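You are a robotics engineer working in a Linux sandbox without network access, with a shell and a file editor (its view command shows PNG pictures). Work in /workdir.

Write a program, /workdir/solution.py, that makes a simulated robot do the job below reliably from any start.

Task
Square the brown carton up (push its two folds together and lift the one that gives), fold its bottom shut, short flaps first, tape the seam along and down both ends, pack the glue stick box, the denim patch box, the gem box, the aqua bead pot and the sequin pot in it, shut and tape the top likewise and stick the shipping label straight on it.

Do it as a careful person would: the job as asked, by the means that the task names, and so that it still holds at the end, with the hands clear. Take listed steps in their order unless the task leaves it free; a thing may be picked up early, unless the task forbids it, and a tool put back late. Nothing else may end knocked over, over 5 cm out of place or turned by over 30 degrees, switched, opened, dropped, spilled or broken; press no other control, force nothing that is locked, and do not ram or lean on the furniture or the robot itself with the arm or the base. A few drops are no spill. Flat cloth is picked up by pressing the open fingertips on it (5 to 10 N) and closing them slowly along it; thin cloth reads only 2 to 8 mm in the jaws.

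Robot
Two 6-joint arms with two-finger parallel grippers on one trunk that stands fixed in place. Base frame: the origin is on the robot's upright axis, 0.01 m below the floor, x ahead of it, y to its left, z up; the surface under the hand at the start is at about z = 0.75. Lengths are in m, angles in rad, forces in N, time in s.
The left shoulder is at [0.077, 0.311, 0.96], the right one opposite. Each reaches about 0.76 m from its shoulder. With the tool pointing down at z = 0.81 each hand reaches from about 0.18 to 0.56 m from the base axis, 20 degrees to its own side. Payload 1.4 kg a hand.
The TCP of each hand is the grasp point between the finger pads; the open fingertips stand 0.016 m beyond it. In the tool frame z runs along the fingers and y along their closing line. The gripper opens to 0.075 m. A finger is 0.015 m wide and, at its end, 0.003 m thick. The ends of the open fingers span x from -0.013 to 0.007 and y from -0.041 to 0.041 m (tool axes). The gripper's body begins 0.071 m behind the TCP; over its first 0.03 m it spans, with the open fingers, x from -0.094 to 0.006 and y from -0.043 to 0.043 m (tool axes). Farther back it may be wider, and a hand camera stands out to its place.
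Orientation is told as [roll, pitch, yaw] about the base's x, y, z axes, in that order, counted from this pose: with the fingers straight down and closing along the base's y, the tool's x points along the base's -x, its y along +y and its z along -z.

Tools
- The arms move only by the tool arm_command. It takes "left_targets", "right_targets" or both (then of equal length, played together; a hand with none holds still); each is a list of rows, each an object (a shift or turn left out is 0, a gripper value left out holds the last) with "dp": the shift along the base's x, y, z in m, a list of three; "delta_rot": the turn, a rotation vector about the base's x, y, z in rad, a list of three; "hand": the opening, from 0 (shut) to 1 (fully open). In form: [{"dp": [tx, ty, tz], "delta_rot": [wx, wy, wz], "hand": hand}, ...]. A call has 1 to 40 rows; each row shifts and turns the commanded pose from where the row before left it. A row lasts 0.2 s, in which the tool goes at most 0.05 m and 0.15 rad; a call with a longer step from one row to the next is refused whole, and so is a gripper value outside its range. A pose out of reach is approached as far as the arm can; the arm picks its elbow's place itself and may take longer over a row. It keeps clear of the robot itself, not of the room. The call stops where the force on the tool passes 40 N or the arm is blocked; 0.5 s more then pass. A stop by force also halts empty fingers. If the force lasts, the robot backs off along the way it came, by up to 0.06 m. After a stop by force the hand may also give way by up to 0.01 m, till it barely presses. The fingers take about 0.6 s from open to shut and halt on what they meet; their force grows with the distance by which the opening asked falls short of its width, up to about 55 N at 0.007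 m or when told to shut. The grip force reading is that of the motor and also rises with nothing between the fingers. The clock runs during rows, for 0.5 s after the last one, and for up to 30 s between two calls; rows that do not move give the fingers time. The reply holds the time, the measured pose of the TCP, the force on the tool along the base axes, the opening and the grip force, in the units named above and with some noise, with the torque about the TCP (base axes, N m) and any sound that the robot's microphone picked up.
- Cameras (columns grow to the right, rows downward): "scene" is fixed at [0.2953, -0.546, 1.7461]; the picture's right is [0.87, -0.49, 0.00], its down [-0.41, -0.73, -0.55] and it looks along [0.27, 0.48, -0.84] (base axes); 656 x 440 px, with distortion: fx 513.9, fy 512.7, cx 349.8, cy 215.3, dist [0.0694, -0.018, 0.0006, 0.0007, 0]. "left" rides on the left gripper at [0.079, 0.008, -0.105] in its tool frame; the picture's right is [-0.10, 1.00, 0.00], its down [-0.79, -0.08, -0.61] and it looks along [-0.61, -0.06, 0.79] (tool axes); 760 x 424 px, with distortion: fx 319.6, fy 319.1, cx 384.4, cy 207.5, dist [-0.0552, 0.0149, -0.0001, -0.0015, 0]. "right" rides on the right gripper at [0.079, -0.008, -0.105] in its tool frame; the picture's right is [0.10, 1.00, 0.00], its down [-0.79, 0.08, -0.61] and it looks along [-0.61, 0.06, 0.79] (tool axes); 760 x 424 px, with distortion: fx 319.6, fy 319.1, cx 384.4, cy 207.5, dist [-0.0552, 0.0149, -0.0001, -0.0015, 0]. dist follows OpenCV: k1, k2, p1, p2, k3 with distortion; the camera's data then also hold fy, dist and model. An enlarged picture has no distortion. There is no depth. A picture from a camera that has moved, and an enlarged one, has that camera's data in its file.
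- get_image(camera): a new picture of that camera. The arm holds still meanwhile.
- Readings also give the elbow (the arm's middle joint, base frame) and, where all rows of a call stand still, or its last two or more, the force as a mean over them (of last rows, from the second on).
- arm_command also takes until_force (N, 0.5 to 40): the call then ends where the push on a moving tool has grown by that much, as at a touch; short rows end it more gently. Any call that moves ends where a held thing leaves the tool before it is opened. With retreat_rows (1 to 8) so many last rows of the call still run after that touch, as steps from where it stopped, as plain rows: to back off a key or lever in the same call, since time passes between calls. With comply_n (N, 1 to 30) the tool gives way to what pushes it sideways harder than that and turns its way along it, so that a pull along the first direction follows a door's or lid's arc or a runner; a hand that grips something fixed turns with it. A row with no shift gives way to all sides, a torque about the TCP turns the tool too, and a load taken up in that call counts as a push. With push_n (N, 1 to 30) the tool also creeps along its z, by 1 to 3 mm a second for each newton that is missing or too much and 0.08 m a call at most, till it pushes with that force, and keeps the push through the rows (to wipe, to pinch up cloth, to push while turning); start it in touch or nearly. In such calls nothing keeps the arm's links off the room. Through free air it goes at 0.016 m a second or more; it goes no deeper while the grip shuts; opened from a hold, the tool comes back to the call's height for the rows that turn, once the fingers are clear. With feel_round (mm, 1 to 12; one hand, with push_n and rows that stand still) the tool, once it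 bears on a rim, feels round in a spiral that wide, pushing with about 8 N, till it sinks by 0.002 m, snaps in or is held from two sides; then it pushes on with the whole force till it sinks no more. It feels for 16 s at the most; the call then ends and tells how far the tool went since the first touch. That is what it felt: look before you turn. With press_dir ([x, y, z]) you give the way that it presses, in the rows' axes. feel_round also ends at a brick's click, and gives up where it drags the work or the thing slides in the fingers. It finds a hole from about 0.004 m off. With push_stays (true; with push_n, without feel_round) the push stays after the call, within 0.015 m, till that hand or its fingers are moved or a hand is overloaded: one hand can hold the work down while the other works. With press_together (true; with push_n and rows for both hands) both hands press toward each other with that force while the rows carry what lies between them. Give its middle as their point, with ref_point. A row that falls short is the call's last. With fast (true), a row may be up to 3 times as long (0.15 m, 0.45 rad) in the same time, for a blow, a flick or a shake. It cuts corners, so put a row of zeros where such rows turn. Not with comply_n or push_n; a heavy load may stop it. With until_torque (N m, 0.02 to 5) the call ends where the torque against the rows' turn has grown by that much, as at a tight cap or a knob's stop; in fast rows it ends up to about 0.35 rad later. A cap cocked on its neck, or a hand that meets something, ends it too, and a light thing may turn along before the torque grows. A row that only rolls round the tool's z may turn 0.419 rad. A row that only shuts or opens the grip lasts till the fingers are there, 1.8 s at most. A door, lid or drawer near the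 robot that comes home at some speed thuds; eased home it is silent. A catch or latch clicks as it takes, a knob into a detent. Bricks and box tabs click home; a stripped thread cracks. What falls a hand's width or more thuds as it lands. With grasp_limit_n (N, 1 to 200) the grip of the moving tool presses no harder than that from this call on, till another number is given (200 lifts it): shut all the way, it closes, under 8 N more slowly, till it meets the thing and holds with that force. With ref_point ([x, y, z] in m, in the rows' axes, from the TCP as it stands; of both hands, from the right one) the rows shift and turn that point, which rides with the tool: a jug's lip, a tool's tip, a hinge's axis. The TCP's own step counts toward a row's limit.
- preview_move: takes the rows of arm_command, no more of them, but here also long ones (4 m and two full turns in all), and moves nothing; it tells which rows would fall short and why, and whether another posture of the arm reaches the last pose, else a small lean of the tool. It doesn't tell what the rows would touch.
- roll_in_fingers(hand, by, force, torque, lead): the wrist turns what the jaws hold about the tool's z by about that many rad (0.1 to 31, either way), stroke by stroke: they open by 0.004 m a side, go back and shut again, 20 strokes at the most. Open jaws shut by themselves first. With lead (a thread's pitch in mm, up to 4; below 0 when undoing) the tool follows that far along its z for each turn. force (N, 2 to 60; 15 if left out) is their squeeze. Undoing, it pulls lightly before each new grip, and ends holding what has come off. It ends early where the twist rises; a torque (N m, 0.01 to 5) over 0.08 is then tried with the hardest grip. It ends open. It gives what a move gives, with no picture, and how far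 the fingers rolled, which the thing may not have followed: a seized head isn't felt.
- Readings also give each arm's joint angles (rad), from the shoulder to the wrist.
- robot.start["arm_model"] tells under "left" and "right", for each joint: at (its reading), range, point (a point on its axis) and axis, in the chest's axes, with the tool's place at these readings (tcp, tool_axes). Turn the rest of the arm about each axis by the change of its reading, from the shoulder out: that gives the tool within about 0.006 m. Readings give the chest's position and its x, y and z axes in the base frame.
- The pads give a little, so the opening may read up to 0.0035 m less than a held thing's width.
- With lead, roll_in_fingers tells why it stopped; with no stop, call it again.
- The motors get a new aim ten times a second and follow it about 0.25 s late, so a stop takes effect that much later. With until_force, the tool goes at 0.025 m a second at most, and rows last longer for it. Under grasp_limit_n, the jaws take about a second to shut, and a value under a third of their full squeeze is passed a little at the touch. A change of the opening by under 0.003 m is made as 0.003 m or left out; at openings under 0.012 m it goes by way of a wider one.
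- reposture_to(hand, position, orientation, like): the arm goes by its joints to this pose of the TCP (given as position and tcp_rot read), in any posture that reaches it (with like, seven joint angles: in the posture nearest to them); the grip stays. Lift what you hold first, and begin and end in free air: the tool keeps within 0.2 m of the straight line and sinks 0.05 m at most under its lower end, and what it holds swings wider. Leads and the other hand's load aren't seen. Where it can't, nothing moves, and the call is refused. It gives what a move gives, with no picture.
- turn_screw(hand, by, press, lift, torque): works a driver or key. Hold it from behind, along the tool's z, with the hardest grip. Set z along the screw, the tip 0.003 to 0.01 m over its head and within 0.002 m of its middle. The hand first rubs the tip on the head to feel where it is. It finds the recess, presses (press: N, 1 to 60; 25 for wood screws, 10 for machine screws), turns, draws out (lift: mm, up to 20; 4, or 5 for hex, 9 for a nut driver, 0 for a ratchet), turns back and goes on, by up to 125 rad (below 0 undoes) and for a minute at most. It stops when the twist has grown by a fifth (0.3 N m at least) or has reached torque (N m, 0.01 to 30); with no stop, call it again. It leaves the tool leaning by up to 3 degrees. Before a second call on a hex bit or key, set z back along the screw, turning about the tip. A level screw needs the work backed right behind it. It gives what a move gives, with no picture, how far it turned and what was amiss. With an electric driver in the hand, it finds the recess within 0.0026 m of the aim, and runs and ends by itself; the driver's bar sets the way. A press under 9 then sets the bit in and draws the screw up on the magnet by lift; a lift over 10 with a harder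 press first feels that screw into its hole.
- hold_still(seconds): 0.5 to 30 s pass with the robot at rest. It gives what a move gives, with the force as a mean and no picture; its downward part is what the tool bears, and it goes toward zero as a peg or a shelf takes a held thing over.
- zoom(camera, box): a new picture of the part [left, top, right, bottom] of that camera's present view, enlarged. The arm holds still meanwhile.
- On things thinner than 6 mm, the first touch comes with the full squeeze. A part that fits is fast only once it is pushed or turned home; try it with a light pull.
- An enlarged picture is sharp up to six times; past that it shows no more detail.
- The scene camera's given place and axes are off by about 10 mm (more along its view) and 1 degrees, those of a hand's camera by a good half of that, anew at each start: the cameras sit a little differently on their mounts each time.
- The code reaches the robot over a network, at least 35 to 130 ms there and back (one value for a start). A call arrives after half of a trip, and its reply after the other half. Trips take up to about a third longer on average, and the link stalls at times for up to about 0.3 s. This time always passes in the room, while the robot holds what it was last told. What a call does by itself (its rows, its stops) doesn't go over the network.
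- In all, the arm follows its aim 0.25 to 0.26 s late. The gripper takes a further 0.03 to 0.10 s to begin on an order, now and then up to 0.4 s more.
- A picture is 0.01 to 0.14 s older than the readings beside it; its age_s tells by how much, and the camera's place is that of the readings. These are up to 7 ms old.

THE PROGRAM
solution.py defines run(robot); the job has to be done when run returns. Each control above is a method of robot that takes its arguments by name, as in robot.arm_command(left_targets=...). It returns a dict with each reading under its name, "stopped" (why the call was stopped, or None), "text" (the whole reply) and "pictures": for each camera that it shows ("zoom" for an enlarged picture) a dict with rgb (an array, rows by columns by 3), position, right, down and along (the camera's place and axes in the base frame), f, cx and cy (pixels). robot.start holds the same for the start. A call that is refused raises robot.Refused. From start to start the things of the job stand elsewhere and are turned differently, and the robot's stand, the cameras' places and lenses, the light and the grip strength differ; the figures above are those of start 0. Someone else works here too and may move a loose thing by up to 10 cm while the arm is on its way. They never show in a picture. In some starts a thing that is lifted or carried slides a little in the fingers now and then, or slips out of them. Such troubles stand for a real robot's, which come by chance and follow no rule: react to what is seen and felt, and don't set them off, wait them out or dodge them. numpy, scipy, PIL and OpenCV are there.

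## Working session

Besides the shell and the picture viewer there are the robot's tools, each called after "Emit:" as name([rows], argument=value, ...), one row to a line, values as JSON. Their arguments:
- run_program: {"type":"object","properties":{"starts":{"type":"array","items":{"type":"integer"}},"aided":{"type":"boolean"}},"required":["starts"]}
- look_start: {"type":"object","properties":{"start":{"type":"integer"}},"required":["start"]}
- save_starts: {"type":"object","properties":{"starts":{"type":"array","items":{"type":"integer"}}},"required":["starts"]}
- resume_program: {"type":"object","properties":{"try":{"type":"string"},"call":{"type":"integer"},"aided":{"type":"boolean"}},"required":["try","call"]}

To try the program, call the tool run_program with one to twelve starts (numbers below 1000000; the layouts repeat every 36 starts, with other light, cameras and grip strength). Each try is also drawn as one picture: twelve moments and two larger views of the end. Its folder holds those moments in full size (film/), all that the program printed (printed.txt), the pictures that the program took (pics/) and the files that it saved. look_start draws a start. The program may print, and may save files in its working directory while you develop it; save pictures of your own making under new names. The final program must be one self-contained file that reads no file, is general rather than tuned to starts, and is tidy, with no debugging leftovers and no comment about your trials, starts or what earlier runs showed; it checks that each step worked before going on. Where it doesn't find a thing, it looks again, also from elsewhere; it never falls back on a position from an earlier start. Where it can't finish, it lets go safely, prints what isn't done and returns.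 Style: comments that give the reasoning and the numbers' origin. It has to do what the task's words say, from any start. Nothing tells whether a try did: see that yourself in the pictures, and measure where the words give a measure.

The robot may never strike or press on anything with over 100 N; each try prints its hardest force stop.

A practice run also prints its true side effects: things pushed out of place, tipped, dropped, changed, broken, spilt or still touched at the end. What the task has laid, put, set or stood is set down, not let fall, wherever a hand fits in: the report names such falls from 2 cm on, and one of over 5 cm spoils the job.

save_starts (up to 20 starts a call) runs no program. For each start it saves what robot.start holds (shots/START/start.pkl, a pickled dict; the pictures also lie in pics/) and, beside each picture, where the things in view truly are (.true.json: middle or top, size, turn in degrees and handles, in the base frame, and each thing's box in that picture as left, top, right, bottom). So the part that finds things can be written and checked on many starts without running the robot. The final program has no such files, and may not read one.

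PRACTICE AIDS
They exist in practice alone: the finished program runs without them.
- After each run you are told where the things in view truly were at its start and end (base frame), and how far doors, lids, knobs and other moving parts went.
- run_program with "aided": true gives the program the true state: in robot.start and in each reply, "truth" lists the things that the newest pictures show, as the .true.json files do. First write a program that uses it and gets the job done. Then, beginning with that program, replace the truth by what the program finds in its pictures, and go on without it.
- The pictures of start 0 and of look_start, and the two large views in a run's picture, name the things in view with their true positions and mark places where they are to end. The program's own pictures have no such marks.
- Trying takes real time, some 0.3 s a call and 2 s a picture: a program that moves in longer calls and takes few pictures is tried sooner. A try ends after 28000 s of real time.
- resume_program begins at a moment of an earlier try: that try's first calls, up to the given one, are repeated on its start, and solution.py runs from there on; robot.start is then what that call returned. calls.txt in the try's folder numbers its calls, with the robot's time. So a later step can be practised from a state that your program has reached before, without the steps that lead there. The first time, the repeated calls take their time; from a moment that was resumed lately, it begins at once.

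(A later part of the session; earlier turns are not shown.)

Emit:
run_program(starts=[3045,3046,3047,3048,3049,3050,3051,3052,3053,3054,3055,3056])

```text
start 3045: the program ran to its end; ended at 1851 s after 940 calls; force stops 0; side effects: none; picture: runs/090_start3045/film.png
truly, at the start (base frame, m): brown carton middle [0.425, -0.105, 0.74], turned -98.0 degrees; glue stick box middle [0.588, 0.16, 0.758], turned -88.0 degrees; brown carton inside top [0.381, -0.098, 0.826], turned -98.0 degrees; denim patch box middle [0.508, 0.157, 0.757], turned -88.0 degrees; gem box middle [0.426, 0.154, 0.759], turned -88.0 degrees; aqua bead pot middle [0.347, 0.196, 0.765], turned -88.0 degrees; sequin pot middle [0.35, 0.106, 0.765], turned -88.0 degrees; shipping label middle [0.637, -0.413, 0.813], turned -87.0 degrees; brown carton back bottom flap middle [0.307, -0.259, 0.749], turned to 0.0 degrees (shut 90.0, open 0.0); brown carton front bottom flap middle [0.332, -0.091, 0.74], turned to 0.0 degrees (shut 90.0, open 0.0); brown carton left bottom flap middle [0.341, -0.057, 0.747], turned to 0.0 degrees (shut 90.0, open 0.0); brown carton right bottom flap middle [0.306, -0.294, 0.743], turned to -0.0 degrees (shut 90.0, open 0.0); brown carton back wall middle [0.4, -0.273, 0.749], turned to 178.0 degrees (shut 90.0, open 0.0); brown carton left wall middle [0.43, -0.07, 0.747], turned to 2.0 degrees (shut 90.0, open 0.0); brown carton right wall middle [0.395, -0.308, 0.743], turned to 2.0 degrees (shut 90.0, open 0.0); brown carton back top flap middle [0.493, -0.286, 0.749], turned to 0.0 degrees (shut 90.0, open 0.0)
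truly, at the end (base frame, m): brown carton middle [0.504, -0.049, 0.79], turned -43.0 degrees; shipping label middle [0.453, -0.062, 0.843], turned -132.0 degrees; red tape gun middle [0.405, -0.509, 0.767], turned -16.0 degrees; brown carton back wall middle [0.383, -0.174, 0.79], turned to 88.6 degrees (shut 90.0, open 0.0); brown carton back top flap middle [0.412, -0.142, 0.841], turned to 90.1 degrees (shut 90.0, open 0.0); brown carton right top flap middle [0.502, -0.164, 0.837], turned to 89.8 degrees (shut 90.0, open 0.0); brown carton right wall middle [0.533, -0.194, 0.79], turned to 91.4 degrees (shut 90.0, open 0.0); brown carton back bottom flap middle [0.412, -0.142, 0.74], turned to 90.0 degrees (shut 90.0, open 0.0)
truly, parts that move: brown carton back bottom flap turns from 90 (shut) to 0 (open) degrees: 0 at the start, -6.4 to 90.3 on the way, 90 at the end; brown carton front bottom flap turns from 90 (shut) to 0 (open) degrees: 0 at the start, -2.4 to 90.3 on the way, 90 at the end; brown carton left bottom flap turns from 90 (shut) to 0 (open) degrees: 0 at the start, -0.5 to 135.1 on the way, 89.7 at the end; brown carton right bottom flap turns from 90 (shut) to 0 (open) degrees: -0 at the start, -1.3 to 145.3 on the way, 89.7 at the end; brown carton back wall turns from 90 (shut) to 0 (open) degrees: 178 at the start, 45 to 178 on the way, 88.6 at the end; brown carton left wall turns from 90 (shut) to 0 (open) degrees: 2 at the start, 2 to 135 on the way, 91.4 at the end; brown carton right wall turns from 90 (shut) to 0 (open) degrees: 2 at the start, 2 to 135 on the way, 91.4 at the end; brown carton back top flap turns from 90 (shut) to 0 (open) degrees: 0 at the start, -0.6 to 90.3 on the way, 90.1 at the end
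While taping the bottom: a move was cut short (stopped in row 7 (right hand): the held thing left the tool; the commanded pose is now the measured one).
The carton is packed, taped and labelled.

start 3046: the program ran to its end; ended at 1867 s after 944 calls; force stops 0; side effects: none; picture: runs/090_start3046/film.png
truly, at the start (base frame, m): brown carton middle [0.445, 0.067, 0.748], turned -88.0 degrees; glue stick box middle [0.582, 0.352, 0.766], turned -90.0 degrees; brown carton inside top [0.401, 0.065, 0.835], turned -88.0 degrees; denim patch box middle [0.502, 0.352, 0.765], turned -90.0 degrees; gem box middle [0.42, 0.351, 0.767], turned -90.0 degrees; aqua bead pot middle [0.342, 0.396, 0.773], turned -90.0 degrees; sequin pot middle [0.343, 0.306, 0.773], turned -90.0 degrees; shipping label middle [0.676, -0.252, 0.821], turned -88.0 degrees; brown carton front bottom flap middle [0.351, 0.063, 0.748], turned to 0.0 degrees (shut 90.0, open 0.0); brown carton back bottom flap middle [0.358, -0.106, 0.758], turned to 0.0 degrees (shut 90.0, open 0.0); brown carton left bottom flap middle [0.354, 0.099, 0.755], turned to 0.0 degrees (shut 90.0, open 0.0); brown carton right bottom flap middle [0.363, -0.141, 0.751], turned to -0.0 degrees (shut 90.0, open 0.0); brown carton left wall middle [0.444, 0.102, 0.755], turned to 2.0 degrees (shut 90.0, open 0.0); brown carton back wall middle [0.452, -0.103, 0.758], turned to 178.0 degrees (shut 90.0, open 0.0); brown carton right wall middle [0.453, -0.138, 0.751], turned to 2.0 degrees (shut 90.0, open 0.0); brown carton front top flap middle [0.539, 0.07, 0.748], turned to 0.0 degrees (shut 90.0, open 0.0)
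truly, at the end (base frame, m): brown carton middle [0.406, -0.122, 0.799], turned 148.0 degrees; shipping label middle [0.449, 0.006, 0.851], turned -122.0 degrees; red tape gun middle [0.451, -0.355, 0.775], turned 2.0 degrees; order board middle [0.462, 0.351, 0.75], turned -90.0 degrees; brown carton front top flap middle [0.428, -0.085, 0.849], turned to 90.1 degrees (shut 90.0, open 0.0)
truly, parts that move: brown carton front bottom flap turns from 90 (shut) to 0 (open) degrees: 0 at the start, -1.5 to 90.3 on the way, 90 at the end; brown carton back bottom flap turns from 90 (shut) to 0 (open) degrees: 0 at the start, -7.7 to 90.3 on the way, 90 at the end; brown carton left bottom flap turns from 90 (shut) to 0 (open) degrees: 0 at the start, 0 to 146.3 on the way, 89.7 at the end; brown carton right bottom flap turns from 90 (shut) to 0 (open) degrees: -0 at the start, -4.6 to 135.1 on the way, 89.7 at the end; brown carton left wall turns from 90 (shut) to 0 (open) degrees: 2 at the start, 2 to 135 on the way, 90.8 at the end; brown carton back wall turns from 90 (shut) to 0 (open) degrees: 178 at the start, 45 to 178 on the way, 89.2 at the end; brown carton right wall turns from 90 (shut) to 0 (open) degrees: 2 at the start, 2 to 135 on the way, 90.8 at the end; brown carton front top flap turns from 90 (shut) to 0 (open) degrees: 0 at the start, -1.2 to 90.3 on the way, 90.1 at the end
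The carton is packed, taped and labelled.

start 3047: the program ran to its end; ended at 2165 s after 1060 calls; force stops 0; side effects: none; picture: runs/090_start3047/film.png
truly, at the start (base frame, m): brown carton middle [0.507, 0.169, 0.734], turned -90.0 degrees; glue stick box middle [0.706, 0.442, 0.752], turned -94.0 degrees; brown carton inside top [0.462, 0.169, 0.82], turned -90.0 degrees; denim patch box middle [0.626, 0.448, 0.751], turned -94.0 degrees; gem box middle [0.544, 0.454, 0.753], turned -94.0 degrees; aqua bead pot middle [0.47, 0.504, 0.759], turned -94.0 degrees; sequin pot middle [0.463, 0.414, 0.759], turned -94.0 degrees; shipping label middle [0.758, -0.11, 0.807], turned -85.0 degrees; brown carton back bottom flap middle [0.412, -0.001, 0.743], turned to 0.0 degrees (shut 90.0, open 0.0); brown carton right bottom flap middle [0.416, -0.036, 0.737], turned to -0.0 degrees (shut 90.0, open 0.0); brown carton front bottom flap middle [0.413, 0.169, 0.734], turned to 0.0 degrees (shut 90.0, open 0.0); brown carton back wall middle [0.506, -0.001, 0.743], turned to 178.0 degrees (shut 90.0, open 0.0); brown carton left bottom flap middle [0.417, 0.204, 0.741], turned to 0.0 degrees (shut 90.0, open 0.0); brown carton right wall middle [0.506, -0.037, 0.737], turned to 2.0 degrees (shut 90.0, open 0.0); brown carton left wall middle [0.507, 0.204, 0.741], turned to 2.0 degrees (shut 90.0, open 0.0); brown carton back top flap middle [0.6, -0.002, 0.743], turned to 0.0 degrees (shut 90.0, open 0.0)
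truly, at the end (base frame, m): brown carton middle [0.407, -0.118, 0.784], turned 145.0 degrees; shipping label middle [0.456, 0.006, 0.837], turned -125.0 degrees; order board middle [0.585, 0.451, 0.736], turned -94.0 degrees; brown carton front top flap middle [0.432, -0.083, 0.835], turned to 90.1 degrees (shut 90.0, open 0.0)
truly, parts that move: brown carton back bottom flap turns from 90 (shut) to 0 (open) degrees: 0 at the start, -6.9 to 90.4 on the way, 90 at the end; brown carton right bottom flap turns from 90 (shut) to 0 (open) degrees: -0 at the start, -4 to 150.7 on the way, 89.7 at the end; brown carton front bottom flap turns from 90 (shut) to 0 (open) degrees: 0 at the start, -1.9 to 90.3 on the way, 90 at the end; brown carton back wall turns from 90 (shut) to 0 (open) degrees: 178 at the start, 45 to 178 on the way, 90.7 at the end; brown carton left bottom flap turns from 90 (shut) to 0 (open) degrees: 0 at the start, -0.2 to 146 on the way, 89.7 at the end; brown carton right wall turns from 90 (shut) to 0 (open) degrees: 2 at the start, 2 to 135 on the way, 89.3 at the end; brown carton left wall turns from 90 (shut) to 0 (open) degrees: 2 at the start, 2 to 135 on the way, 89.3 at the end; brown carton back top flap turns from 90 (shut) to 0 (open) degrees: 0 at the start, -6.4 to 90.3 on the way, 89.6 at the end
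The carton is packed, taped and labelled.

start 3048: the program ran to its end; ended at 1936 s after 971 calls; force stops 0; side effects: none; picture: runs/090_start3048/film.png
truly, at the start (base frame, m): brown carton middle [0.485, 0.009, 0.732], turned -106.0 degrees; glue stick box middle [0.389, 0.277, 0.751], turned 83.0 degrees; brown carton inside top [0.442, 0.021, 0.819], turned -106.0 degrees; denim patch box middle [0.468, 0.267, 0.75], turned 83.0 degrees; gem box middle [0.549, 0.257, 0.752], turned 83.0 degrees; aqua bead pot middle [0.621, 0.203, 0.758], turned 83.0 degrees; sequin pot middle [0.632, 0.292, 0.758], turned 83.0 degrees; shipping label middle [0.694, -0.367, 0.806], turned -90.0 degrees; brown carton back bottom flap middle [0.349, -0.129, 0.742], turned to 0.0 degrees (shut 90.0, open 0.0); brown carton right bottom flap middle [0.344, -0.164, 0.735], turned to -0.0 degrees (shut 90.0, open 0.0); brown carton front bottom flap middle [0.395, 0.035, 0.732], turned to 0.0 degrees (shut 90.0, open 0.0); brown carton left bottom flap middle [0.408, 0.067, 0.739], turned to 0.0 degrees (shut 90.0, open 0.0); brown carton back wall middle [0.44, -0.154, 0.742], turned to 178.0 degrees (shut 90.0, open 0.0); brown carton right wall middle [0.43, -0.188, 0.735], turned to 2.0 degrees (shut 90.0, open 0.0); brown carton left wall middle [0.495, 0.043, 0.739], turned to 2.0 degrees (shut 90.0, open 0.0); brown carton back top flap middle [0.53, -0.18, 0.742], turned to 0.0 degrees (shut 90.0, open 0.0)
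truly, at the end (base frame, m): brown carton middle [0.404, -0.129, 0.783], turned 144.0 degrees; shipping label middle [0.403, -0.078, 0.836], turned -125.0 degrees; red tape gun middle [0.461, -0.487, 0.76], turned -5.0 degrees; order board middle [0.513, 0.262, 0.735], turned 83.0 degrees; brown carton front top flap middle [0.429, -0.094, 0.834], turned to 90.2 degrees (shut 90.0, open 0.0)
truly, parts that move: brown carton back bottom flap turns from 90 (shut) to 0 (open) degrees: 0 at the start, -7.4 to 90.3 on the way, 90 at the end; brown carton right bottom flap turns from 90 (shut) to 0 (open) degrees: -0 at the start, -1.5 to 135.8 on the way, 89.7 at the end; brown carton front bottom flap turns from 90 (shut) to 0 (open) degrees: 0 at the start, -1.2 to 90.3 on the way, 90 at the end; brown carton left bottom flap turns from 90 (shut) to 0 (open) degrees: 0 at the start, 0 to 140.6 on the way, 89.7 at the end; brown carton back wall turns from 90 (shut) to 0 (open) degrees: 178 at the start, 47.1 to 178 on the way, 89.5 at the end; brown carton right wall turns from 90 (shut) to 0 (open) degrees: 2 at the start, 2 to 132.9 on the way, 90.5 at the end; brown carton left wall turns from 90 (shut) to 0 (open) degrees: 2 at the start, 2 to 132.9 on the way, 90.5 at the end; brown carton back top flap turns from 90 (shut) to 0 (open) degrees: 0 at the start, -7 to 90.3 on the way, 90.1 at the end
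While packing: a move was cut short (stopped in row 4 (left hand): the held thing left the tool; the commanded pose is now the measured one).
The carton is packed, taped and labelled.

start 3049: the program ran to its end; ended at 1997 s after 989 calls; force stops 0; side effects: none; picture: runs/090_start3049/film.png
truly, at the start (base frame, m): brown carton middle [0.51, 0.15, 0.738], turned -84.0 degrees; glue stick box middle [0.579, 0.428, 0.756], turned -81.0 degrees; brown carton inside top [0.465, 0.145, 0.825], turned -84.0 degrees; denim patch box middle [0.5, 0.415, 0.755], turned -81.0 degrees; gem box middle [0.419, 0.402, 0.757], turned -81.0 degrees; aqua bead pot middle [0.335, 0.433, 0.763], turned -81.0 degrees; sequin pot middle [0.35, 0.344, 0.763], turned -81.0 degrees; shipping label middle [0.746, -0.138, 0.811], turned -92.0 degrees; brown carton back bottom flap middle [0.436, -0.029, 0.748], turned to 0.0 degrees (shut 90.0, open 0.0); brown carton front bottom flap middle [0.416, 0.139, 0.738], turned to 0.0 degrees (shut 90.0, open 0.0); brown carton right bottom flap middle [0.443, -0.064, 0.741], turned to -0.0 degrees (shut 90.0, open 0.0); brown carton left bottom flap middle [0.416, 0.175, 0.745], turned to 0.0 degrees (shut 90.0, open 0.0); order board middle [0.461, 0.408, 0.74], turned -81.0 degrees; brown carton back wall middle [0.529, -0.019, 0.748], turned to 178.0 degrees (shut 90.0, open 0.0); brown carton right wall middle [0.533, -0.054, 0.741], turned to 2.0 degrees (shut 90.0, open 0.0); brown carton left wall middle [0.506, 0.185, 0.745], turned to 2.0 degrees (shut 90.0, open 0.0)
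truly, at the end (base frame, m): brown carton middle [0.419, -0.015, 0.789], turned 130.0 degrees; shipping label middle [0.431, 0.036, 0.841], turned -140.0 degrees; order board middle [0.461, 0.408, 0.74], turned -81.0 degrees; brown carton right wall middle [0.408, 0.133, 0.789], turned to 90.8 degrees (shut 90.0, open 0.0); brown carton right top flap middle [0.435, 0.099, 0.835], turned to 89.9 degrees (shut 90.0, open 0.0); red tape gun middle [0.535, -0.265, 0.765], turned 9.0 degrees
truly, parts that move: brown carton back bottom flap turns from 90 (shut) to 0 (open) degrees: 0 at the start, -7.8 to 90.3 on the way, 90 at the end; brown carton front bottom flap turns from 90 (shut) to 0 (open) degrees: 0 at the start, -1.7 to 90.3 on the way, 90 at the end; brown carton right bottom flap turns from 90 (shut) to 0 (open) degrees: -0 at the start, -1.2 to 138.3 on the way, 89.7 at the end; brown carton left bottom flap turns from 90 (shut) to 0 (open) degrees: 0 at the start, 0 to 145.1 on the way, 89.7 at the end; brown carton back wall turns from 90 (shut) to 0 (open) degrees: 178 at the start, 45.1 to 178 on the way, 89.2 at the end; brown carton right wall turns from 90 (shut) to 0 (open) degrees: 2 at the start, 2 to 134.9 on the way, 90.8 at the end; brown carton left wall turns from 90 (shut) to 0 (open) degrees: 2 at the start, 2 to 134.9 on the way, 90.8 at the end; brown carton left top flap turns from 90 (shut) to 0 (open) degrees: 0 at the start, -52.9 to 132 on the way, 89.9 at the end
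The carton is packed, taped and labelled.

start 3050: the program ran to its end; ended at 1921 s after 962 calls; force stops 0; side effects: none; picture: runs/090_start3050/film.png
truly, at the start (base frame, m): brown carton middle [0.418, 0.031, 0.749], turned -99.0 degrees; glue stick box middle [0.588, 0.331, 0.767], turned -75.0 degrees; brown carton inside top [0.374, 0.038, 0.835], turned -99.0 degrees; denim patch box middle [0.511, 0.31, 0.766], turned -75.0 degrees; gem box middle [0.431, 0.289, 0.768], turned -75.0 degrees; aqua bead pot middle [0.344, 0.312, 0.774], turned -75.0 degrees; sequin pot middle [0.368, 0.225, 0.774], turned -75.0 degrees; shipping label middle [0.635, -0.256, 0.822], turned -96.0 degrees; brown carton back bottom flap middle [0.3, -0.122, 0.758], turned to 0.0 degrees (shut 90.0, open 0.0); brown carton front bottom flap middle [0.326, 0.046, 0.749], turned to 0.0 degrees (shut 90.0, open 0.0); brown carton right bottom flap middle [0.298, -0.158, 0.752], turned to -0.0 degrees (shut 90.0, open 0.0); brown carton left bottom flap middle [0.335, 0.08, 0.755], turned to 0.0 degrees (shut 90.0, open 0.0); brown carton back wall middle [0.393, -0.137, 0.758], turned to 178.0 degrees (shut 90.0, open 0.0); brown carton right wall middle [0.387, -0.172, 0.752], turned to 2.0 degrees (shut 90.0, open 0.0); brown carton left wall middle [0.424, 0.066, 0.755], turned to 2.0 degrees (shut 90.0, open 0.0); brown carton back top flap middle [0.485, -0.151, 0.758], turned to 0.0 degrees (shut 90.0, open 0.0)
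truly, at the end (base frame, m): brown carton middle [0.514, 0.027, 0.799], turned -42.0 degrees; shipping label middle [0.403, -0.051, 0.852], turned -131.0 degrees; red tape gun middle [0.408, -0.387, 0.776], turned -4.0 degrees; order board middle [0.472, 0.301, 0.751], turned -75.0 degrees; brown carton back wall middle [0.399, -0.104, 0.799], turned to 90.6 degrees (shut 90.0, open 0.0)
truly, parts that move: brown carton back bottom flap turns from 90 (shut) to 0 (open) degrees: 0 at the start, -7.3 to 90.4 on the way, 90 at the end; brown carton front bottom flap turns from 90 (shut) to 0 (open) degrees: 0 at the start, -3.9 to 90.4 on the way, 90 at the end; brown carton right bottom flap turns from 90 (shut) to 0 (open) degrees: -0 at the start, -1.1 to 151.6 on the way, 89.7 at the end; brown carton left bottom flap turns from 90 (shut) to 0 (open) degrees: 0 at the start, -0.6 to 150.6 on the way, 89.7 at the end; brown carton back wall turns from 90 (shut) to 0 (open) degrees: 178 at the start, 45.2 to 178 on the way, 90.6 at the end; brown carton right wall turns from 90 (shut) to 0 (open) degrees: 2 at the start, 2 to 134.8 on the way, 89.4 at the end; brown carton left wall turns from 90 (shut) to 0 (open) degrees: 2 at the start, 2 to 134.8 on the way, 89.4 at the end; brown carton back top flap turns from 90 (shut) to 0 (open) degrees: 0 at the start, -0.1 to 90.3 on the way, 90.1 at the end
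The carton is packed, taped and labelled.

start 3051: the program ran to its end; ended at 2187 s after 1114 calls; force stops 0; side effects: none; picture: runs/090_start3051/film.png
truly, at the start (base frame, m): brown carton middle [0.391, -0.045, 0.749], turned -91.0 degrees; glue stick box middle [0.276, 0.196, 0.767], turned 92.0 degrees; brown carton inside top [0.346, -0.044, 0.835], turned -91.0 degrees; denim patch box middle [0.356, 0.199, 0.766], turned 92.0 degrees; gem box middle [0.438, 0.201, 0.768], turned 92.0 degrees; aqua bead pot middle [0.517, 0.159, 0.774], turned 92.0 degrees; sequin pot middle [0.514, 0.249, 0.774], turned 92.0 degrees; shipping label middle [0.586, -0.395, 0.822], turned -91.0 degrees; brown carton front bottom flap middle [0.297, -0.043, 0.749], turned to 0.0 degrees (shut 90.0, open 0.0); brown carton left bottom flap middle [0.302, -0.008, 0.756], turned to 0.0 degrees (shut 90.0, open 0.0); brown carton back bottom flap middle [0.292, -0.212, 0.758], turned to 0.0 degrees (shut 90.0, open 0.0); brown carton left wall middle [0.391, -0.01, 0.756], turned to 2.0 degrees (shut 90.0, open 0.0); brown carton right bottom flap middle [0.295, -0.248, 0.752], turned to -0.0 degrees (shut 90.0, open 0.0); brown carton back wall middle [0.386, -0.215, 0.758], turned to 178.0 degrees (shut 90.0, open 0.0); brown carton right wall middle [0.385, -0.25, 0.752], turned to 2.0 degrees (shut 90.0, open 0.0); brown carton left top flap middle [0.481, -0.012, 0.756], turned to 0.0 degrees (shut 90.0, open 0.0)
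truly, at the end (base frame, m): brown carton middle [0.521, -0.023, 0.799], turned -46.0 degrees; shipping label middle [0.47, -0.025, 0.852], turned -135.0 degrees; red tape gun middle [0.358, -0.459, 0.776], turned -1.0 degrees; denim shorts middle [0.573, 0.449, 0.78], its own corners (two of the hem, then the upper outer ends) [[0.561, 0.404, 0.748], [0.691, 0.41, 0.748], [0.692, 0.514, 0.752], [0.545, 0.543, 0.749]], the middle of its top edge [0.649, 0.468, 0.748], 18% lying open; order board middle [0.396, 0.2, 0.751], turned 92.0 degrees; brown carton back wall middle [0.397, -0.145, 0.799], turned to 90.7 degrees (shut 90.0, open 0.0); brown carton back top flap middle [0.428, -0.115, 0.85], turned to 90.1 degrees (shut 90.0, open 0.0); label feeder middle [0.611, -0.396, 0.784], turned -91.0 degrees; brown carton right top flap middle [0.514, -0.14, 0.846], turned to 90.0 degrees (shut 90.0, open 0.0); brown carton right wall middle [0.544, -0.171, 0.799], turned to 89.3 degrees (shut 90.0, open 0.0)
truly, parts that move: brown carton front bottom flap turns from 90 (shut) to 0 (open) degrees: 0 at the start, -2.1 to 90.3 on the way, 90 at the end; brown carton left bottom flap turns from 90 (shut) to 0 (open) degrees: 0 at the start, 0 to 150.5 on the way, 89.7 at the end; brown carton back bottom flap turns from 90 (shut) to 0 (open) degrees: 0 at the start, -7.6 to 90.3 on the way, 90 at the end; brown carton left wall turns from 90 (shut) to 0 (open) degrees: 2 at the start, 2 to 133.1 on the way, 89.3 at the end; brown carton right bottom flap turns from 90 (shut) to 0 (open) degrees: -0 at the start, -0 to 146.1 on the way, 89.7 at the end; brown carton back wall turns from 90 (shut) to 0 (open) degrees: 178 at the start, 46.9 to 178 on the way, 90.7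 at the end; brown carton right wall turns from 90 (shut) to 0 (open) degrees: 2 at the start, 2 to 133.1 on the way, 89.3 at the end; brown carton left top flap turns from 90 (shut) to 0 (open) degrees: 0 at the start, -53.4 to 141.4 on the way, 90 at the end
While putting the tape gun back: the tape gun is not back in its place.
The carton is packed, taped and labelled.

start 3052: the program ran to its end; ended at 1946 s after 943 calls; force stops 0; side effects: none; picture: runs/090_start3052/film.png
truly, at the start (base frame, m): brown carton middle [0.493, 0.022, 0.742], turned -91.0 degrees; glue stick box middle [0.617, 0.331, 0.76], turned -80.0 degrees; brown carton inside top [0.449, 0.023, 0.828], turned -91.0 degrees; denim patch box middle [0.538, 0.317, 0.759], turned -80.0 degrees; gem box middle [0.458, 0.303, 0.761], turned -80.0 degrees; aqua bead pot middle [0.373, 0.334, 0.767], turned -80.0 degrees; sequin pot middle [0.389, 0.245, 0.767], turned -80.0 degrees; shipping label middle [0.673, -0.267, 0.815], turned -87.0 degrees; brown carton front bottom flap middle [0.4, 0.024, 0.742], turned to 0.0 degrees (shut 90.0, open 0.0); brown carton back bottom flap middle [0.396, -0.145, 0.751], turned to 0.0 degrees (shut 90.0, open 0.0); brown carton left bottom flap middle [0.404, 0.059, 0.749], turned to 0.0 degrees (shut 90.0, open 0.0); brown carton right bottom flap middle [0.399, -0.181, 0.745], turned to -0.0 degrees (shut 90.0, open 0.0); brown carton left wall middle [0.494, 0.057, 0.749], turned to 2.0 degrees (shut 90.0, open 0.0); brown carton back wall middle [0.49, -0.147, 0.751], turned to 178.0 degrees (shut 90.0, open 0.0); brown carton right wall middle [0.489, -0.183, 0.745], turned to 2.0 degrees (shut 90.0, open 0.0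); brown carton front top flap middle [0.587, 0.02, 0.742], turned to 0.0 degrees (shut 90.0, open 0.0)
truly, at the end (base frame, m): brown carton middle [0.371, -0.14, 0.792], turned 137.0 degrees; shipping label middle [0.436, -0.025, 0.845], turned -133.0 degrees; red tape gun middle [0.453, -0.378, 0.769], turned 5.0 degrees; order board middle [0.499, 0.31, 0.744], turned -80.0 degrees; brown carton front top flap middle [0.4, -0.109, 0.843], turned to 90.1 degrees (shut 90.0, open 0.0); brown carton left top flap middle [0.49, -0.131, 0.839], turned to 89.8 degrees (shut 90.0, open 0.0)
truly, parts that move: brown carton front bottom flap turns from 90 (shut) to 0 (open) degrees: 0 at the start, 0 to 90.3 on the way, 90 at the end; brown carton back bottom flap turns from 90 (shut) to 0 (open) degrees: 0 at the start, -8.1 to 90.3 on the way, 90 at the end; brown carton left bottom flap turns from 90 (shut) to 0 (open) degrees: 0 at the start, -0.4 to 146.9 on the way, 89.7 at the end; brown carton right bottom flap turns from 90 (shut) to 0 (open) degrees: -0 at the start, -2.7 to 151.3 on the way, 89.7 at the end; brown carton left wall turns from 90 (shut) to 0 (open) degrees: 2 at the start, 2 to 135 on the way, 91.1 at the end; brown carton back wall turns from 90 (shut) to 0 (open) degrees: 178 at the start, 45 to 178 on the way, 88.9 at the end; brown carton right wall turns from 90 (shut) to 0 (open) degrees: 2 at the start, 2 to 135 on the way, 91.1 at the end; brown carton front top flap turns from 90 (shut) to 0 (open) degrees: 0 at the start, -0.1 to 90.3 on the way, 90.1 at the end
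The carton is packed, taped and labelled.

start 3053: the program ran to its end; ended at 2023 s after 1030 calls; force stops 0; side effects: none; picture: runs/090_start3053/film.png
truly, at the start (base frame, m): brown carton middle [0.506, 0.025, 0.733], turned -86.0 degrees; glue stick box middle [0.714, 0.309, 0.751], turned -85.0 degrees; brown carton inside top [0.461, 0.022, 0.82], turned -86.0 degrees; denim patch box middle [0.635, 0.301, 0.75], turned -85.0 degrees; gem box middle [0.553, 0.293, 0.752], turned -85.0 degrees; aqua bead pot middle [0.471, 0.331, 0.758], turned -85.0 degrees; sequin pot middle [0.48, 0.241, 0.758], turned -85.0 degrees; shipping label middle [0.715, -0.299, 0.806], turned -94.0 degrees; brown carton front bottom flap middle [0.412, 0.018, 0.733], turned to 0.0 degrees (shut 90.0, open 0.0); brown carton back bottom flap middle [0.425, -0.151, 0.743], turned to 0.0 degrees (shut 90.0, open 0.0); brown carton left bottom flap middle [0.413, 0.054, 0.74], turned to 0.0 degrees (shut 90.0, open 0.0); brown carton right bottom flap middle [0.431, -0.186, 0.736], turned to -0.0 degrees (shut 90.0, open 0.0); brown carton back wall middle [0.519, -0.144, 0.743], turned to 178.0 degrees (shut 90.0, open 0.0); brown carton left wall middle [0.503, 0.06, 0.74], turned to 2.0 degrees (shut 90.0, open 0.0); brown carton right wall middle [0.521, -0.179, 0.736], turned to 2.0 degrees (shut 90.0, open 0.0); brown carton front top flap middle [0.599, 0.033, 0.733], turned to 0.0 degrees (shut 90.0, open 0.0)
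truly, at the end (base frame, m): brown carton middle [0.407, -0.125, 0.784], turned 146.0 degrees; shipping label middle [0.455, 0.002, 0.836], turned -122.0 degrees; red tape gun middle [0.496, -0.428, 0.76], turned -11.0 degrees; brown carton front top flap middle [0.431, -0.089, 0.834], turned to 90.1 degrees (shut 90.0, open 0.0)
truly, parts that move: brown carton front bottom flap turns from 90 (shut) to 0 (open) degrees: 0 at the start, -0.9 to 90.3 on the way, 90 at the end; brown carton back bottom flap turns from 90 (shut) to 0 (open) degrees: 0 at the start, -7.7 to 90.3 on the way, 90 at the end; brown carton left bottom flap turns from 90 (shut) to 0 (open) degrees: 0 at the start, -2 to 143 on the way, 89.7 at the end; brown carton right bottom flap turns from 90 (shut) to 0 (open) degrees: -0 at the start, -3.3 to 142.3 on the way, 89.7 at the end; brown carton back wall turns from 90 (shut) to 0 (open) degrees: 178 at the start, 45 to 178 on the way, 89.3 at the end; brown carton left wall turns from 90 (shut) to 0 (open) degrees: 2 at the start, 2 to 135 on the way, 90.7 at the end; brown carton right wall turns from 90 (shut) to 0 (open) degrees: 2 at the start, 2 to 135 on the way, 90.7 at the end; brown carton front top flap turns from 90 (shut) to 0 (open) degrees: 0 at the start, -0.4 to 90.3 on the way, 90.1 at the end
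While packing: a move was cut short (stopped in row 7 (left hand): the held thing left the tool; the commanded pose is now the measured one).
The carton is packed, taped and labelled.

start 3054: the program ran to its end; ended at 2211 s after 1069 calls; force stops 0; side effects: none; picture: runs/090_start3054/film.png
truly, at the start (base frame, m): brown carton middle [0.351, -0.066, 0.748], turned -59.0 degrees; glue stick box middle [0.5, 0.222, 0.766], turned -91.0 degrees; brown carton inside top [0.313, -0.089, 0.835], turned -59.0 degrees; denim patch box middle [0.42, 0.223, 0.765], turned -91.0 degrees; gem box middle [0.338, 0.223, 0.767], turned -91.0 degrees; aqua bead pot middle [0.26, 0.269, 0.773], turned -91.0 degrees; sequin pot middle [0.26, 0.179, 0.773], turned -91.0 degrees; shipping label middle [0.551, -0.37, 0.821], turned -102.0 degrees; brown carton front bottom flap middle [0.271, -0.114, 0.748], turned to 0.0 degrees (shut 90.0, open 0.0); brown carton left bottom flap middle [0.256, -0.082, 0.755], turned to 0.0 degrees (shut 90.0, open 0.0); brown carton left wall middle [0.333, -0.036, 0.755], turned to 2.0 degrees (shut 90.0, open 0.0); brown carton back bottom flap middle [0.358, -0.26, 0.758], turned to 0.0 degrees (shut 90.0, open 0.0); brown carton back wall middle [0.438, -0.212, 0.758], turned to 178.0 degrees (shut 90.0, open 0.0); brown carton right bottom flap middle [0.379, -0.288, 0.751], turned to -0.0 degrees (shut 90.0, open 0.0); brown carton left top flap middle [0.411, 0.01, 0.755], turned to 0.0 degrees (shut 90.0, open 0.0); brown carton front top flap middle [0.432, -0.018, 0.748], turned to 0.0 degrees (shut 90.0, open 0.0)
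truly, at the end (base frame, m): brown carton middle [0.474, -0.024, 0.798], turned -56.0 degrees; shipping label middle [0.421, -0.022, 0.851], turned -145.0 degrees; red tape gun middle [0.333, -0.447, 0.775], turned -5.0 degrees; order board middle [0.379, 0.224, 0.75], turned -90.0 degrees; label feeder middle [0.576, -0.375, 0.784], turned -102.0 degrees; brown carton right top flap middle [0.447, -0.139, 0.845], turned to 89.9 degrees (shut 90.0, open 0.0); brown carton back wall middle [0.332, -0.123, 0.798], turned to 90.7 degrees (shut 90.0, open 0.0); denim shorts middle [0.593, 0.457, 0.78], its own corners (two of the hem, then the upper outer ends) [[0.578, 0.413, 0.747], [0.708, 0.411, 0.747], [0.716, 0.515, 0.752], [0.571, 0.553, 0.748]], the middle of its top edge [0.67, 0.471, 0.747], 18% lying open; brown carton back top flap middle [0.367, -0.099, 0.849], turned to 90.1 degrees (shut 90.0, open 0.0); brown carton right wall middle [0.472, -0.174, 0.798], turned to 89.3 degrees (shut 90.0, open 0.0)
truly, parts that move: brown carton front bottom flap turns from 90 (shut) to 0 (open) degrees: 0 at the start, -4 to 90.4 on the way, 90 at the end; brown carton left bottom flap turns from 90 (shut) to 0 (open) degrees: 0 at the start, -2.2 to 152.9 on the way, 89.7 at the end; brown carton left wall turns from 90 (shut) to 0 (open) degrees: 2 at the start, 2 to 135 on the way, 89.3 at the end; brown carton back bottom flap turns from 90 (shut) to 0 (open) degrees: 0 at the start, -7.8 to 90.3 on the way, 90 at the end; brown carton back wall turns from 90 (shut) to 0 (open) degrees: 178 at the start, 45 to 178 on the way, 90.7 at the end; brown carton right bottom flap turns from 90 (shut) to 0 (open) degrees: -0 at the start, -0 to 146 on the way, 89.7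 at the end; brown carton left top flap turns from 90 (shut) to 0 (open) degrees: 0 at the start, -53.6 to 141.3 on the way, 89.9 at the end; brown carton front top flap turns from 90 (shut) to 0 (open) degrees: 0 at the start, -7.8 to 90.3 on the way, 89.9 at the end
While taping the top: a move was cut short (stopped in row 7 (right hand): the held thing left the tool; the commanded pose is now the measured one).
The carton is packed, taped and labelled.

start 3055: the program ran to its end; ended at 2064 s after 994 calls; force stops 0; side effects: none; picture: runs/090_start3055/film.png
truly, at the start (base frame, m): glue stick box middle [0.44, 0.28, 0.752], turned 179.0 degrees; brown carton inside top [0.471, 0.11, 0.82], turned -104.0 degrees; denim patch box middle [0.441, 0.36, 0.751], turned 179.0 degrees; gem box middle [0.443, 0.442, 0.753], turned 179.0 degrees; aqua bead pot middle [0.489, 0.519, 0.759], turned 179.0 degrees; sequin pot middle [0.399, 0.521, 0.759], turned 179.0 degrees; shipping label middle [0.724, -0.162, 0.807], turned -88.0 degrees; brown carton back bottom flap middle [0.381, -0.042, 0.743], turned to 0.0 degrees (shut 90.0, open 0.0); order board middle [0.442, 0.4, 0.736], turned 179.0 degrees; brown carton right bottom flap middle [0.376, -0.077, 0.737], turned to -0.0 degrees (shut 90.0, open 0.0); brown carton front bottom flap middle [0.423, 0.123, 0.734], turned to 0.0 degrees (shut 90.0, open 0.0); brown carton back wall middle [0.472, -0.065, 0.743], turned to 178.0 degrees (shut 90.0, open 0.0); brown carton right wall middle [0.463, -0.1, 0.737], turned to 2.0 degrees (shut 90.0, open 0.0); brown carton left bottom flap middle [0.436, 0.156, 0.74], turned to 0.0 degrees (shut 90.0, open 0.0); brown carton left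 wall middle [0.523, 0.133, 0.74], turned to 2.0 degrees (shut 90.0, open 0.0); brown carton back top flap middle [0.563, -0.089, 0.743], turned to 0.0 degrees (shut 90.0, open 0.0)
truly, at the end (base frame, m): brown carton middle [0.427, -0.022, 0.784], turned 134.0 degrees; shipping label middle [0.435, 0.027, 0.837], turned -136.0 degrees; order board middle [0.442, 0.4, 0.736], turned 179.0 degrees; brown carton right wall middle [0.404, 0.126, 0.784], turned to 89.3 degrees (shut 90.0, open 0.0); red tape gun middle [0.585, -0.343, 0.761], turned 14.0 degrees; brown carton right top flap middle [0.434, 0.096, 0.831], turned to 89.9 degrees (shut 90.0, open 0.0)
truly, parts that move: brown carton back bottom flap turns from 90 (shut) to 0 (open) degrees: 0 at the start, -6.8 to 90.3 on the way, 90 at the end; brown carton right bottom flap turns from 90 (shut) to 0 (open) degrees: -0 at the start, -5.8 to 145.3 on the way, 89.7 at the end; brown carton front bottom flap turns from 90 (shut) to 0 (open) degrees: 0 at the start, -1.6 to 90.3 on the way, 90 at the end; brown carton back wall turns from 90 (shut) to 0 (open) degrees: 178 at the start, 46 to 178 on the way, 90.7 at the end; brown carton right wall turns from 90 (shut) to 0 (open) degrees: 2 at the start, 2 to 134 on the way, 89.3 at the end; brown carton left bottom flap turns from 90 (shut) to 0 (open) degrees: 0 at the start, 0 to 153.4 on the way, 89.7 at the end; brown carton left wall turns from 90 (shut) to 0 (open) degrees: 2 at the start, 2 to 134 on the way, 89.3 at the end; brown carton back top flap turns from 90 (shut) to 0 (open) degrees: 0 at the start, -7 to 90.3 on the way, 89.5 at the end
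The carton is packed, taped and labelled.

start 3056: the program ran to its end; ended at 2168 s after 1080 calls; force stops 0; side effects: none; picture: runs/090_start3056/film.png
truly, at the start (base frame, m): brown carton middle [0.506, 0.097, 0.744], turned -71.0 degrees; glue stick box middle [0.652, 0.385, 0.762], turned -79.0 degrees; brown carton inside top [0.464, 0.083, 0.831], turned -71.0 degrees; denim patch box middle [0.573, 0.37, 0.761], turned -79.0 degrees; gem box middle [0.493, 0.355, 0.763], turned -79.0 degrees; aqua bead pot middle [0.408, 0.385, 0.769], turned -79.0 degrees; sequin pot middle [0.424, 0.297, 0.769], turned -79.0 degrees; shipping label middle [0.753, -0.201, 0.818], turned -99.0 degrees; brown carton front bottom flap middle [0.417, 0.067, 0.744], turned to 0.0 degrees (shut 90.0, open 0.0); brown carton left bottom flap middle [0.409, 0.102, 0.751], turned to 0.0 degrees (shut 90.0, open 0.0); brown carton back bottom flap middle [0.472, -0.094, 0.754], turned to 0.0 degrees (shut 90.0, open 0.0); brown carton right bottom flap middle [0.487, -0.126, 0.747], turned to -0.0 degrees (shut 90.0, open 0.0); brown carton left wall middle [0.495, 0.131, 0.751], turned to 2.0 degrees (shut 90.0, open 0.0); brown carton back wall middle [0.561, -0.063, 0.754], turned to 178.0 degrees (shut 90.0, open 0.0); brown carton left top flap middle [0.58, 0.16, 0.751], turned to 0.0 degrees (shut 90.0, open 0.0); brown carton front top flap middle [0.595, 0.128, 0.744], turned to 0.0 degrees (shut 90.0, open 0.0)
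truly, at the end (base frame, m): brown carton middle [0.374, -0.133, 0.795], turned 135.0 degrees; shipping label middle [0.407, -0.105, 0.847], turned -134.0 degrees; order board middle [0.533, 0.363, 0.746], turned -80.0 degrees; red tape gun middle [0.535, -0.327, 0.771], turned -7.0 degrees; brown carton front top flap middle [0.404, -0.102, 0.845], turned to 90.1 degrees (shut 90.0, open 0.0); brown carton left top flap middle [0.491, -0.127, 0.842], turned to 89.9 degrees (shut 90.0, open 0.0)
truly, parts that move: brown carton front bottom flap turns from 90 (shut) to 0 (open) degrees: 0 at the start, -0.9 to 90.5 on the way, 90 at the end; brown carton left bottom flap turns from 90 (shut) to 0 (open) degrees: 0 at the start, -1 to 157.1 on the way, 89.7 at the end; brown carton back bottom flap turns from 90 (shut) to 0 (open) degrees: 0 at the start, -6.8 to 90.5 on the way, 90 at the end; brown carton right bottom flap turns from 90 (shut) to 0 (open) degrees: -0 at the start, -2 to 140 on the way, 89.7 at the end; brown carton left wall turns from 90 (shut) to 0 (open) degrees: 2 at the start, 2 to 135 on the way, 89.9 at the end; brown carton back wall turns from 90 (shut) to 0 (open) degrees: 178 at the start, 45 to 178 on the way, 90.1 at the end; brown carton left top flap turns from 90 (shut) to 0 (open) degrees: 0 at the start, -53.2 to 133.2 on the way, 89.9 at the end; brown carton front top flap turns from 90 (shut) to 0 (open) degrees: 0 at the start, -1.4 to 90.3 on the way, 90.1 at the end
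While packing: the glue stick box has got to where it is hard to reach.
The carton is packed, taped and labelled.
```

```bash
cd /workdir && for s in 3045 3046 3047 3048 3049 3050 3051 3052 3053 3054 3055 3056; do echo "== $s"; cat runs/090_start$s/printed.txt; done; cat dev/lastlooks.py; cat dev/farend2.py; python3 dev/lastlooks.py 090 3045 3046 3047 3048 3049 3050 3051 3052 3053 3054 3055 3056
```

```text
== 3045
While taping the bottom: a move was cut short (stopped in row 7 (right hand): the held thing left the tool; the commanded pose is now the measured one).
The carton is packed, taped and labelled.
== 3046
The carton is packed, taped and labelled.
== 3047
The carton is packed, taped and labelled.
== 3048
While packing: a move was cut short (stopped in row 4 (left hand): the held thing left the tool; the commanded pose is now the measured one).
The carton is packed, taped and labelled.
== 3049
The carton is packed, taped and labelled.
== 3050
The carton is packed, taped and labelled.
== 3051
While putting the tape gun back: the tape gun is not back in its place.
The carton is packed, taped and labelled.
== 3052
The carton is packed, taped and labelled.
== 3053
While packing: a move was cut short (stopped in row 7 (left hand): the held thing left the tool; the commanded pose is now the measured one).
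The carton is packed, taped and labelled.
== 3054
While taping the top: a move was cut short (stopped in row 7 (right hand): the held thing left the tool; the commanded pose is now the measured one).
The carton is packed, taped and labelled.
== 3055
The carton is packed, taped and labelled.
== 3056
While packing: the glue stick box has got to where it is hard to reach.
The carton is packed, taped and labelled.
# lastlooks.py run starts: the pair of hand pictures of the last label check, cropped round the label
import cv2,glob,os,sys,numpy as np
out=[]
for s in sys.argv[2:]:
    f=sorted(glob.glob(f'/workdir/runs/{int(sys.argv[1]):03d}_start{s}/pics/*.png'),key=lambda p:int(os.path.basename(p).split('_')[0]))
    i=max(k for k,p in enumerate(f) if 'left' in p)
    for p in f[i:i+2]:
        im=cv2.imread(p); c=cv2.resize(im[10:340,170:600],(300,230),interpolation=cv2.INTER_AREA)
        cv2.putText(c,s+' '+os.path.basename(p).split('_')[1][0],(3,15),0,.5,(0,0,255),2); out.append(c)
out+=[0*out[0]]*(-len(out)%6)
cv2.imwrite('/workdir/dev/m.png',np.vstack([np.hstack(out[k:k+6]) for k in range(0,len(out),6)]))
# farend2.py run start:x,y,z,deg ... : last film frame + the late hand views that face the right end wall
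import cv2,glob,os,sys,json,numpy as np
rows=[]
for a in sys.argv[2:]:
    s,v=a.split(':'); x,y,z,t=map(float,v.split(',')); t=np.radians(t)
    c=np.array([x+0.087*np.sin(t),y-0.087*np.cos(t),z]); n=np.array([np.cos(t),np.sin(t),0]); n*=np.sign(-n[1]); e=c+0.122*n
    D=f'/workdir/runs/{int(sys.argv[1]):03d}_start{s}'
    f=sorted(glob.glob(D+'/pics/*.png'),key=lambda p:int(os.path.basename(p).split('_')[0]))
    got=[]
    for p in f[-14:]:
        j=json.load(open(p[:-3]+'json')); d=e-np.array(j['position']); zz=d@j['along']
        if zz<0.05: continue
        u=j['cx']+j['f']*(d@j['right'])/zz; w=j['cy']+j['f']*(d@j['down'])/zz; r=np.linalg.norm(d)
        if 0<u<780 and 0<w<424 and d@n<0: got.append((-(d@n)/r,p,u,w,zz))
    out=[cv2.resize(cv2.imread(sorted(glob.glob(D+'/film/*'))[-1]),(300,200),interpolation=cv2.INTER_AREA)]
    for sc,p,u,w,zz in sorted(got,reverse=True)[:3]:
        h=int(np.clip(0.11*320/zz,35,150)); im=np.pad(cv2.imread(p),((200,200),(200,200),(0,0))); u=int(u)+200; w=int(w)+200
        out.append(cv2.convertScaleAbs(cv2.resize(im[w-h:w+h,u-h:u+h][::-1,::-1],(200,200),interpolation=cv2.INTER_CUBIC),alpha=1.4))
    out+=[np.zeros((200,200,3),np.uint8)]*(4-len(out)); k=np.hstack(out); cv2.putText(k,s,(3,15),0,.5,(0,0,255),2); rows.append(k)
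rows+=[0*rows[0]]*(len(rows)%2)
cv2.imwrite('/workdir/dev/m.png',np.vstack([np.hstack(rows[k:k+2]) for k in range(0,len(rows),2)]))
```

View /workdir/dev/m.png

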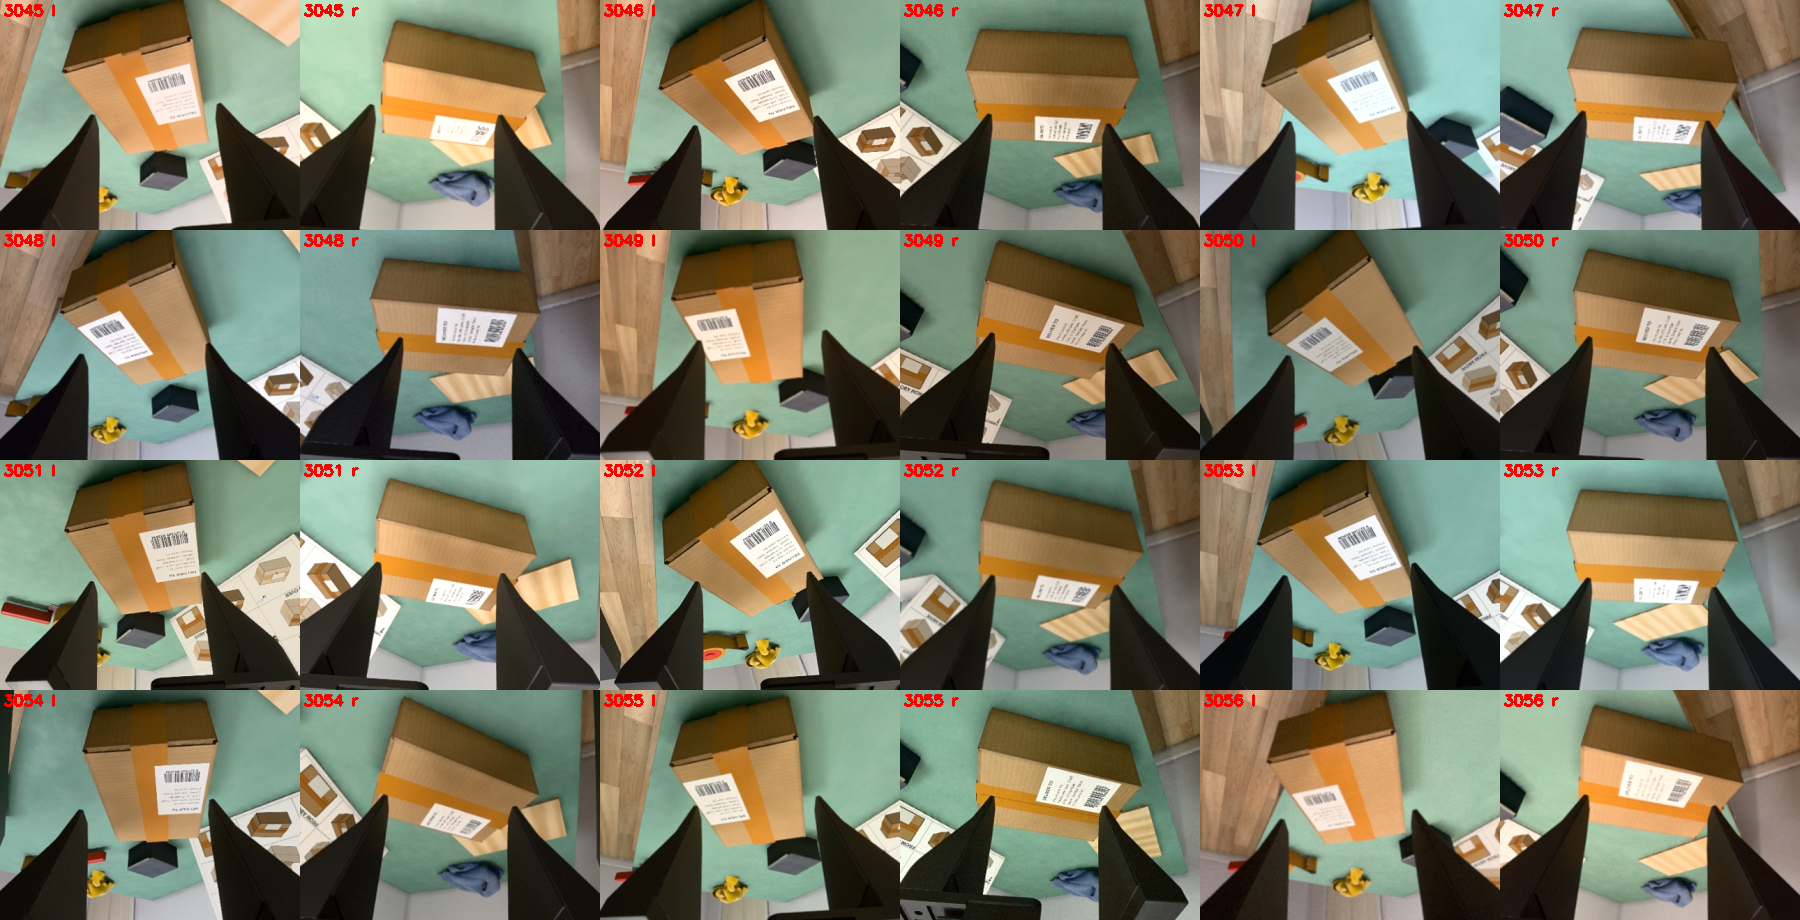

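```bash
cd /workdir && cmp solution.py dev/final_090.py && echo unchanged && python3 dev/farend2.py 90 3045:0.504,-0.049,0.79,-43 3046:0.406,-0.122,0.799,148 3047:0.407,-0.118,0.784,145 3048:0.404,-0.129,0.783,144 3049:0.419,-0.015,0.789,130 3050:0.514,0.027,0.799,-42 3051:0.521,-0.023,0.799,-46 3052:0.371,-0.14,0.792,137 3053:0.407,-0.125,0.784,146 3054:0.474,-0.024,0.798,-56 3055:0.427,-0.022,0.784,134 3056:0.374,-0.133,0.795,135 && cp dev/m.png dev/farend_090.png; ls runs/090_start3051 runs/090_start3051/film; for s in 3045 3046 3047 3048 3049 3050 3051 3052 3053 3054 3055 3056; do echo $s $(ls runs/090_start$s/pics/*.png | wc -l); done; sed -n 1,5p runs/090_start3051/calls.txt | cut -c1-300
```

```text
unchanged
runs/090_start3051:
calls.txt
film
film.png
pics
printed.txt
solution.py

runs/090_start3051/film:
00_0s.png
01_46s.png
02_101s.png
03_182s.png
04_352s.png
05_544s.png
06_764s.png
07_995s.png
08_1235s.png
09_1520s.png
10_1872s.png
11_2187s.png
3045 136
3046 128
3047 152
3048 144
3049 139
3050 134
3051 157
3052 128
3053 154
3054 158
3055 140
3056 148
1 1.5 s arm_command
2 4.9 s arm_command
3 6.1 s arm_command
4 7.9 s arm_command
5 9.4 s arm_command
```

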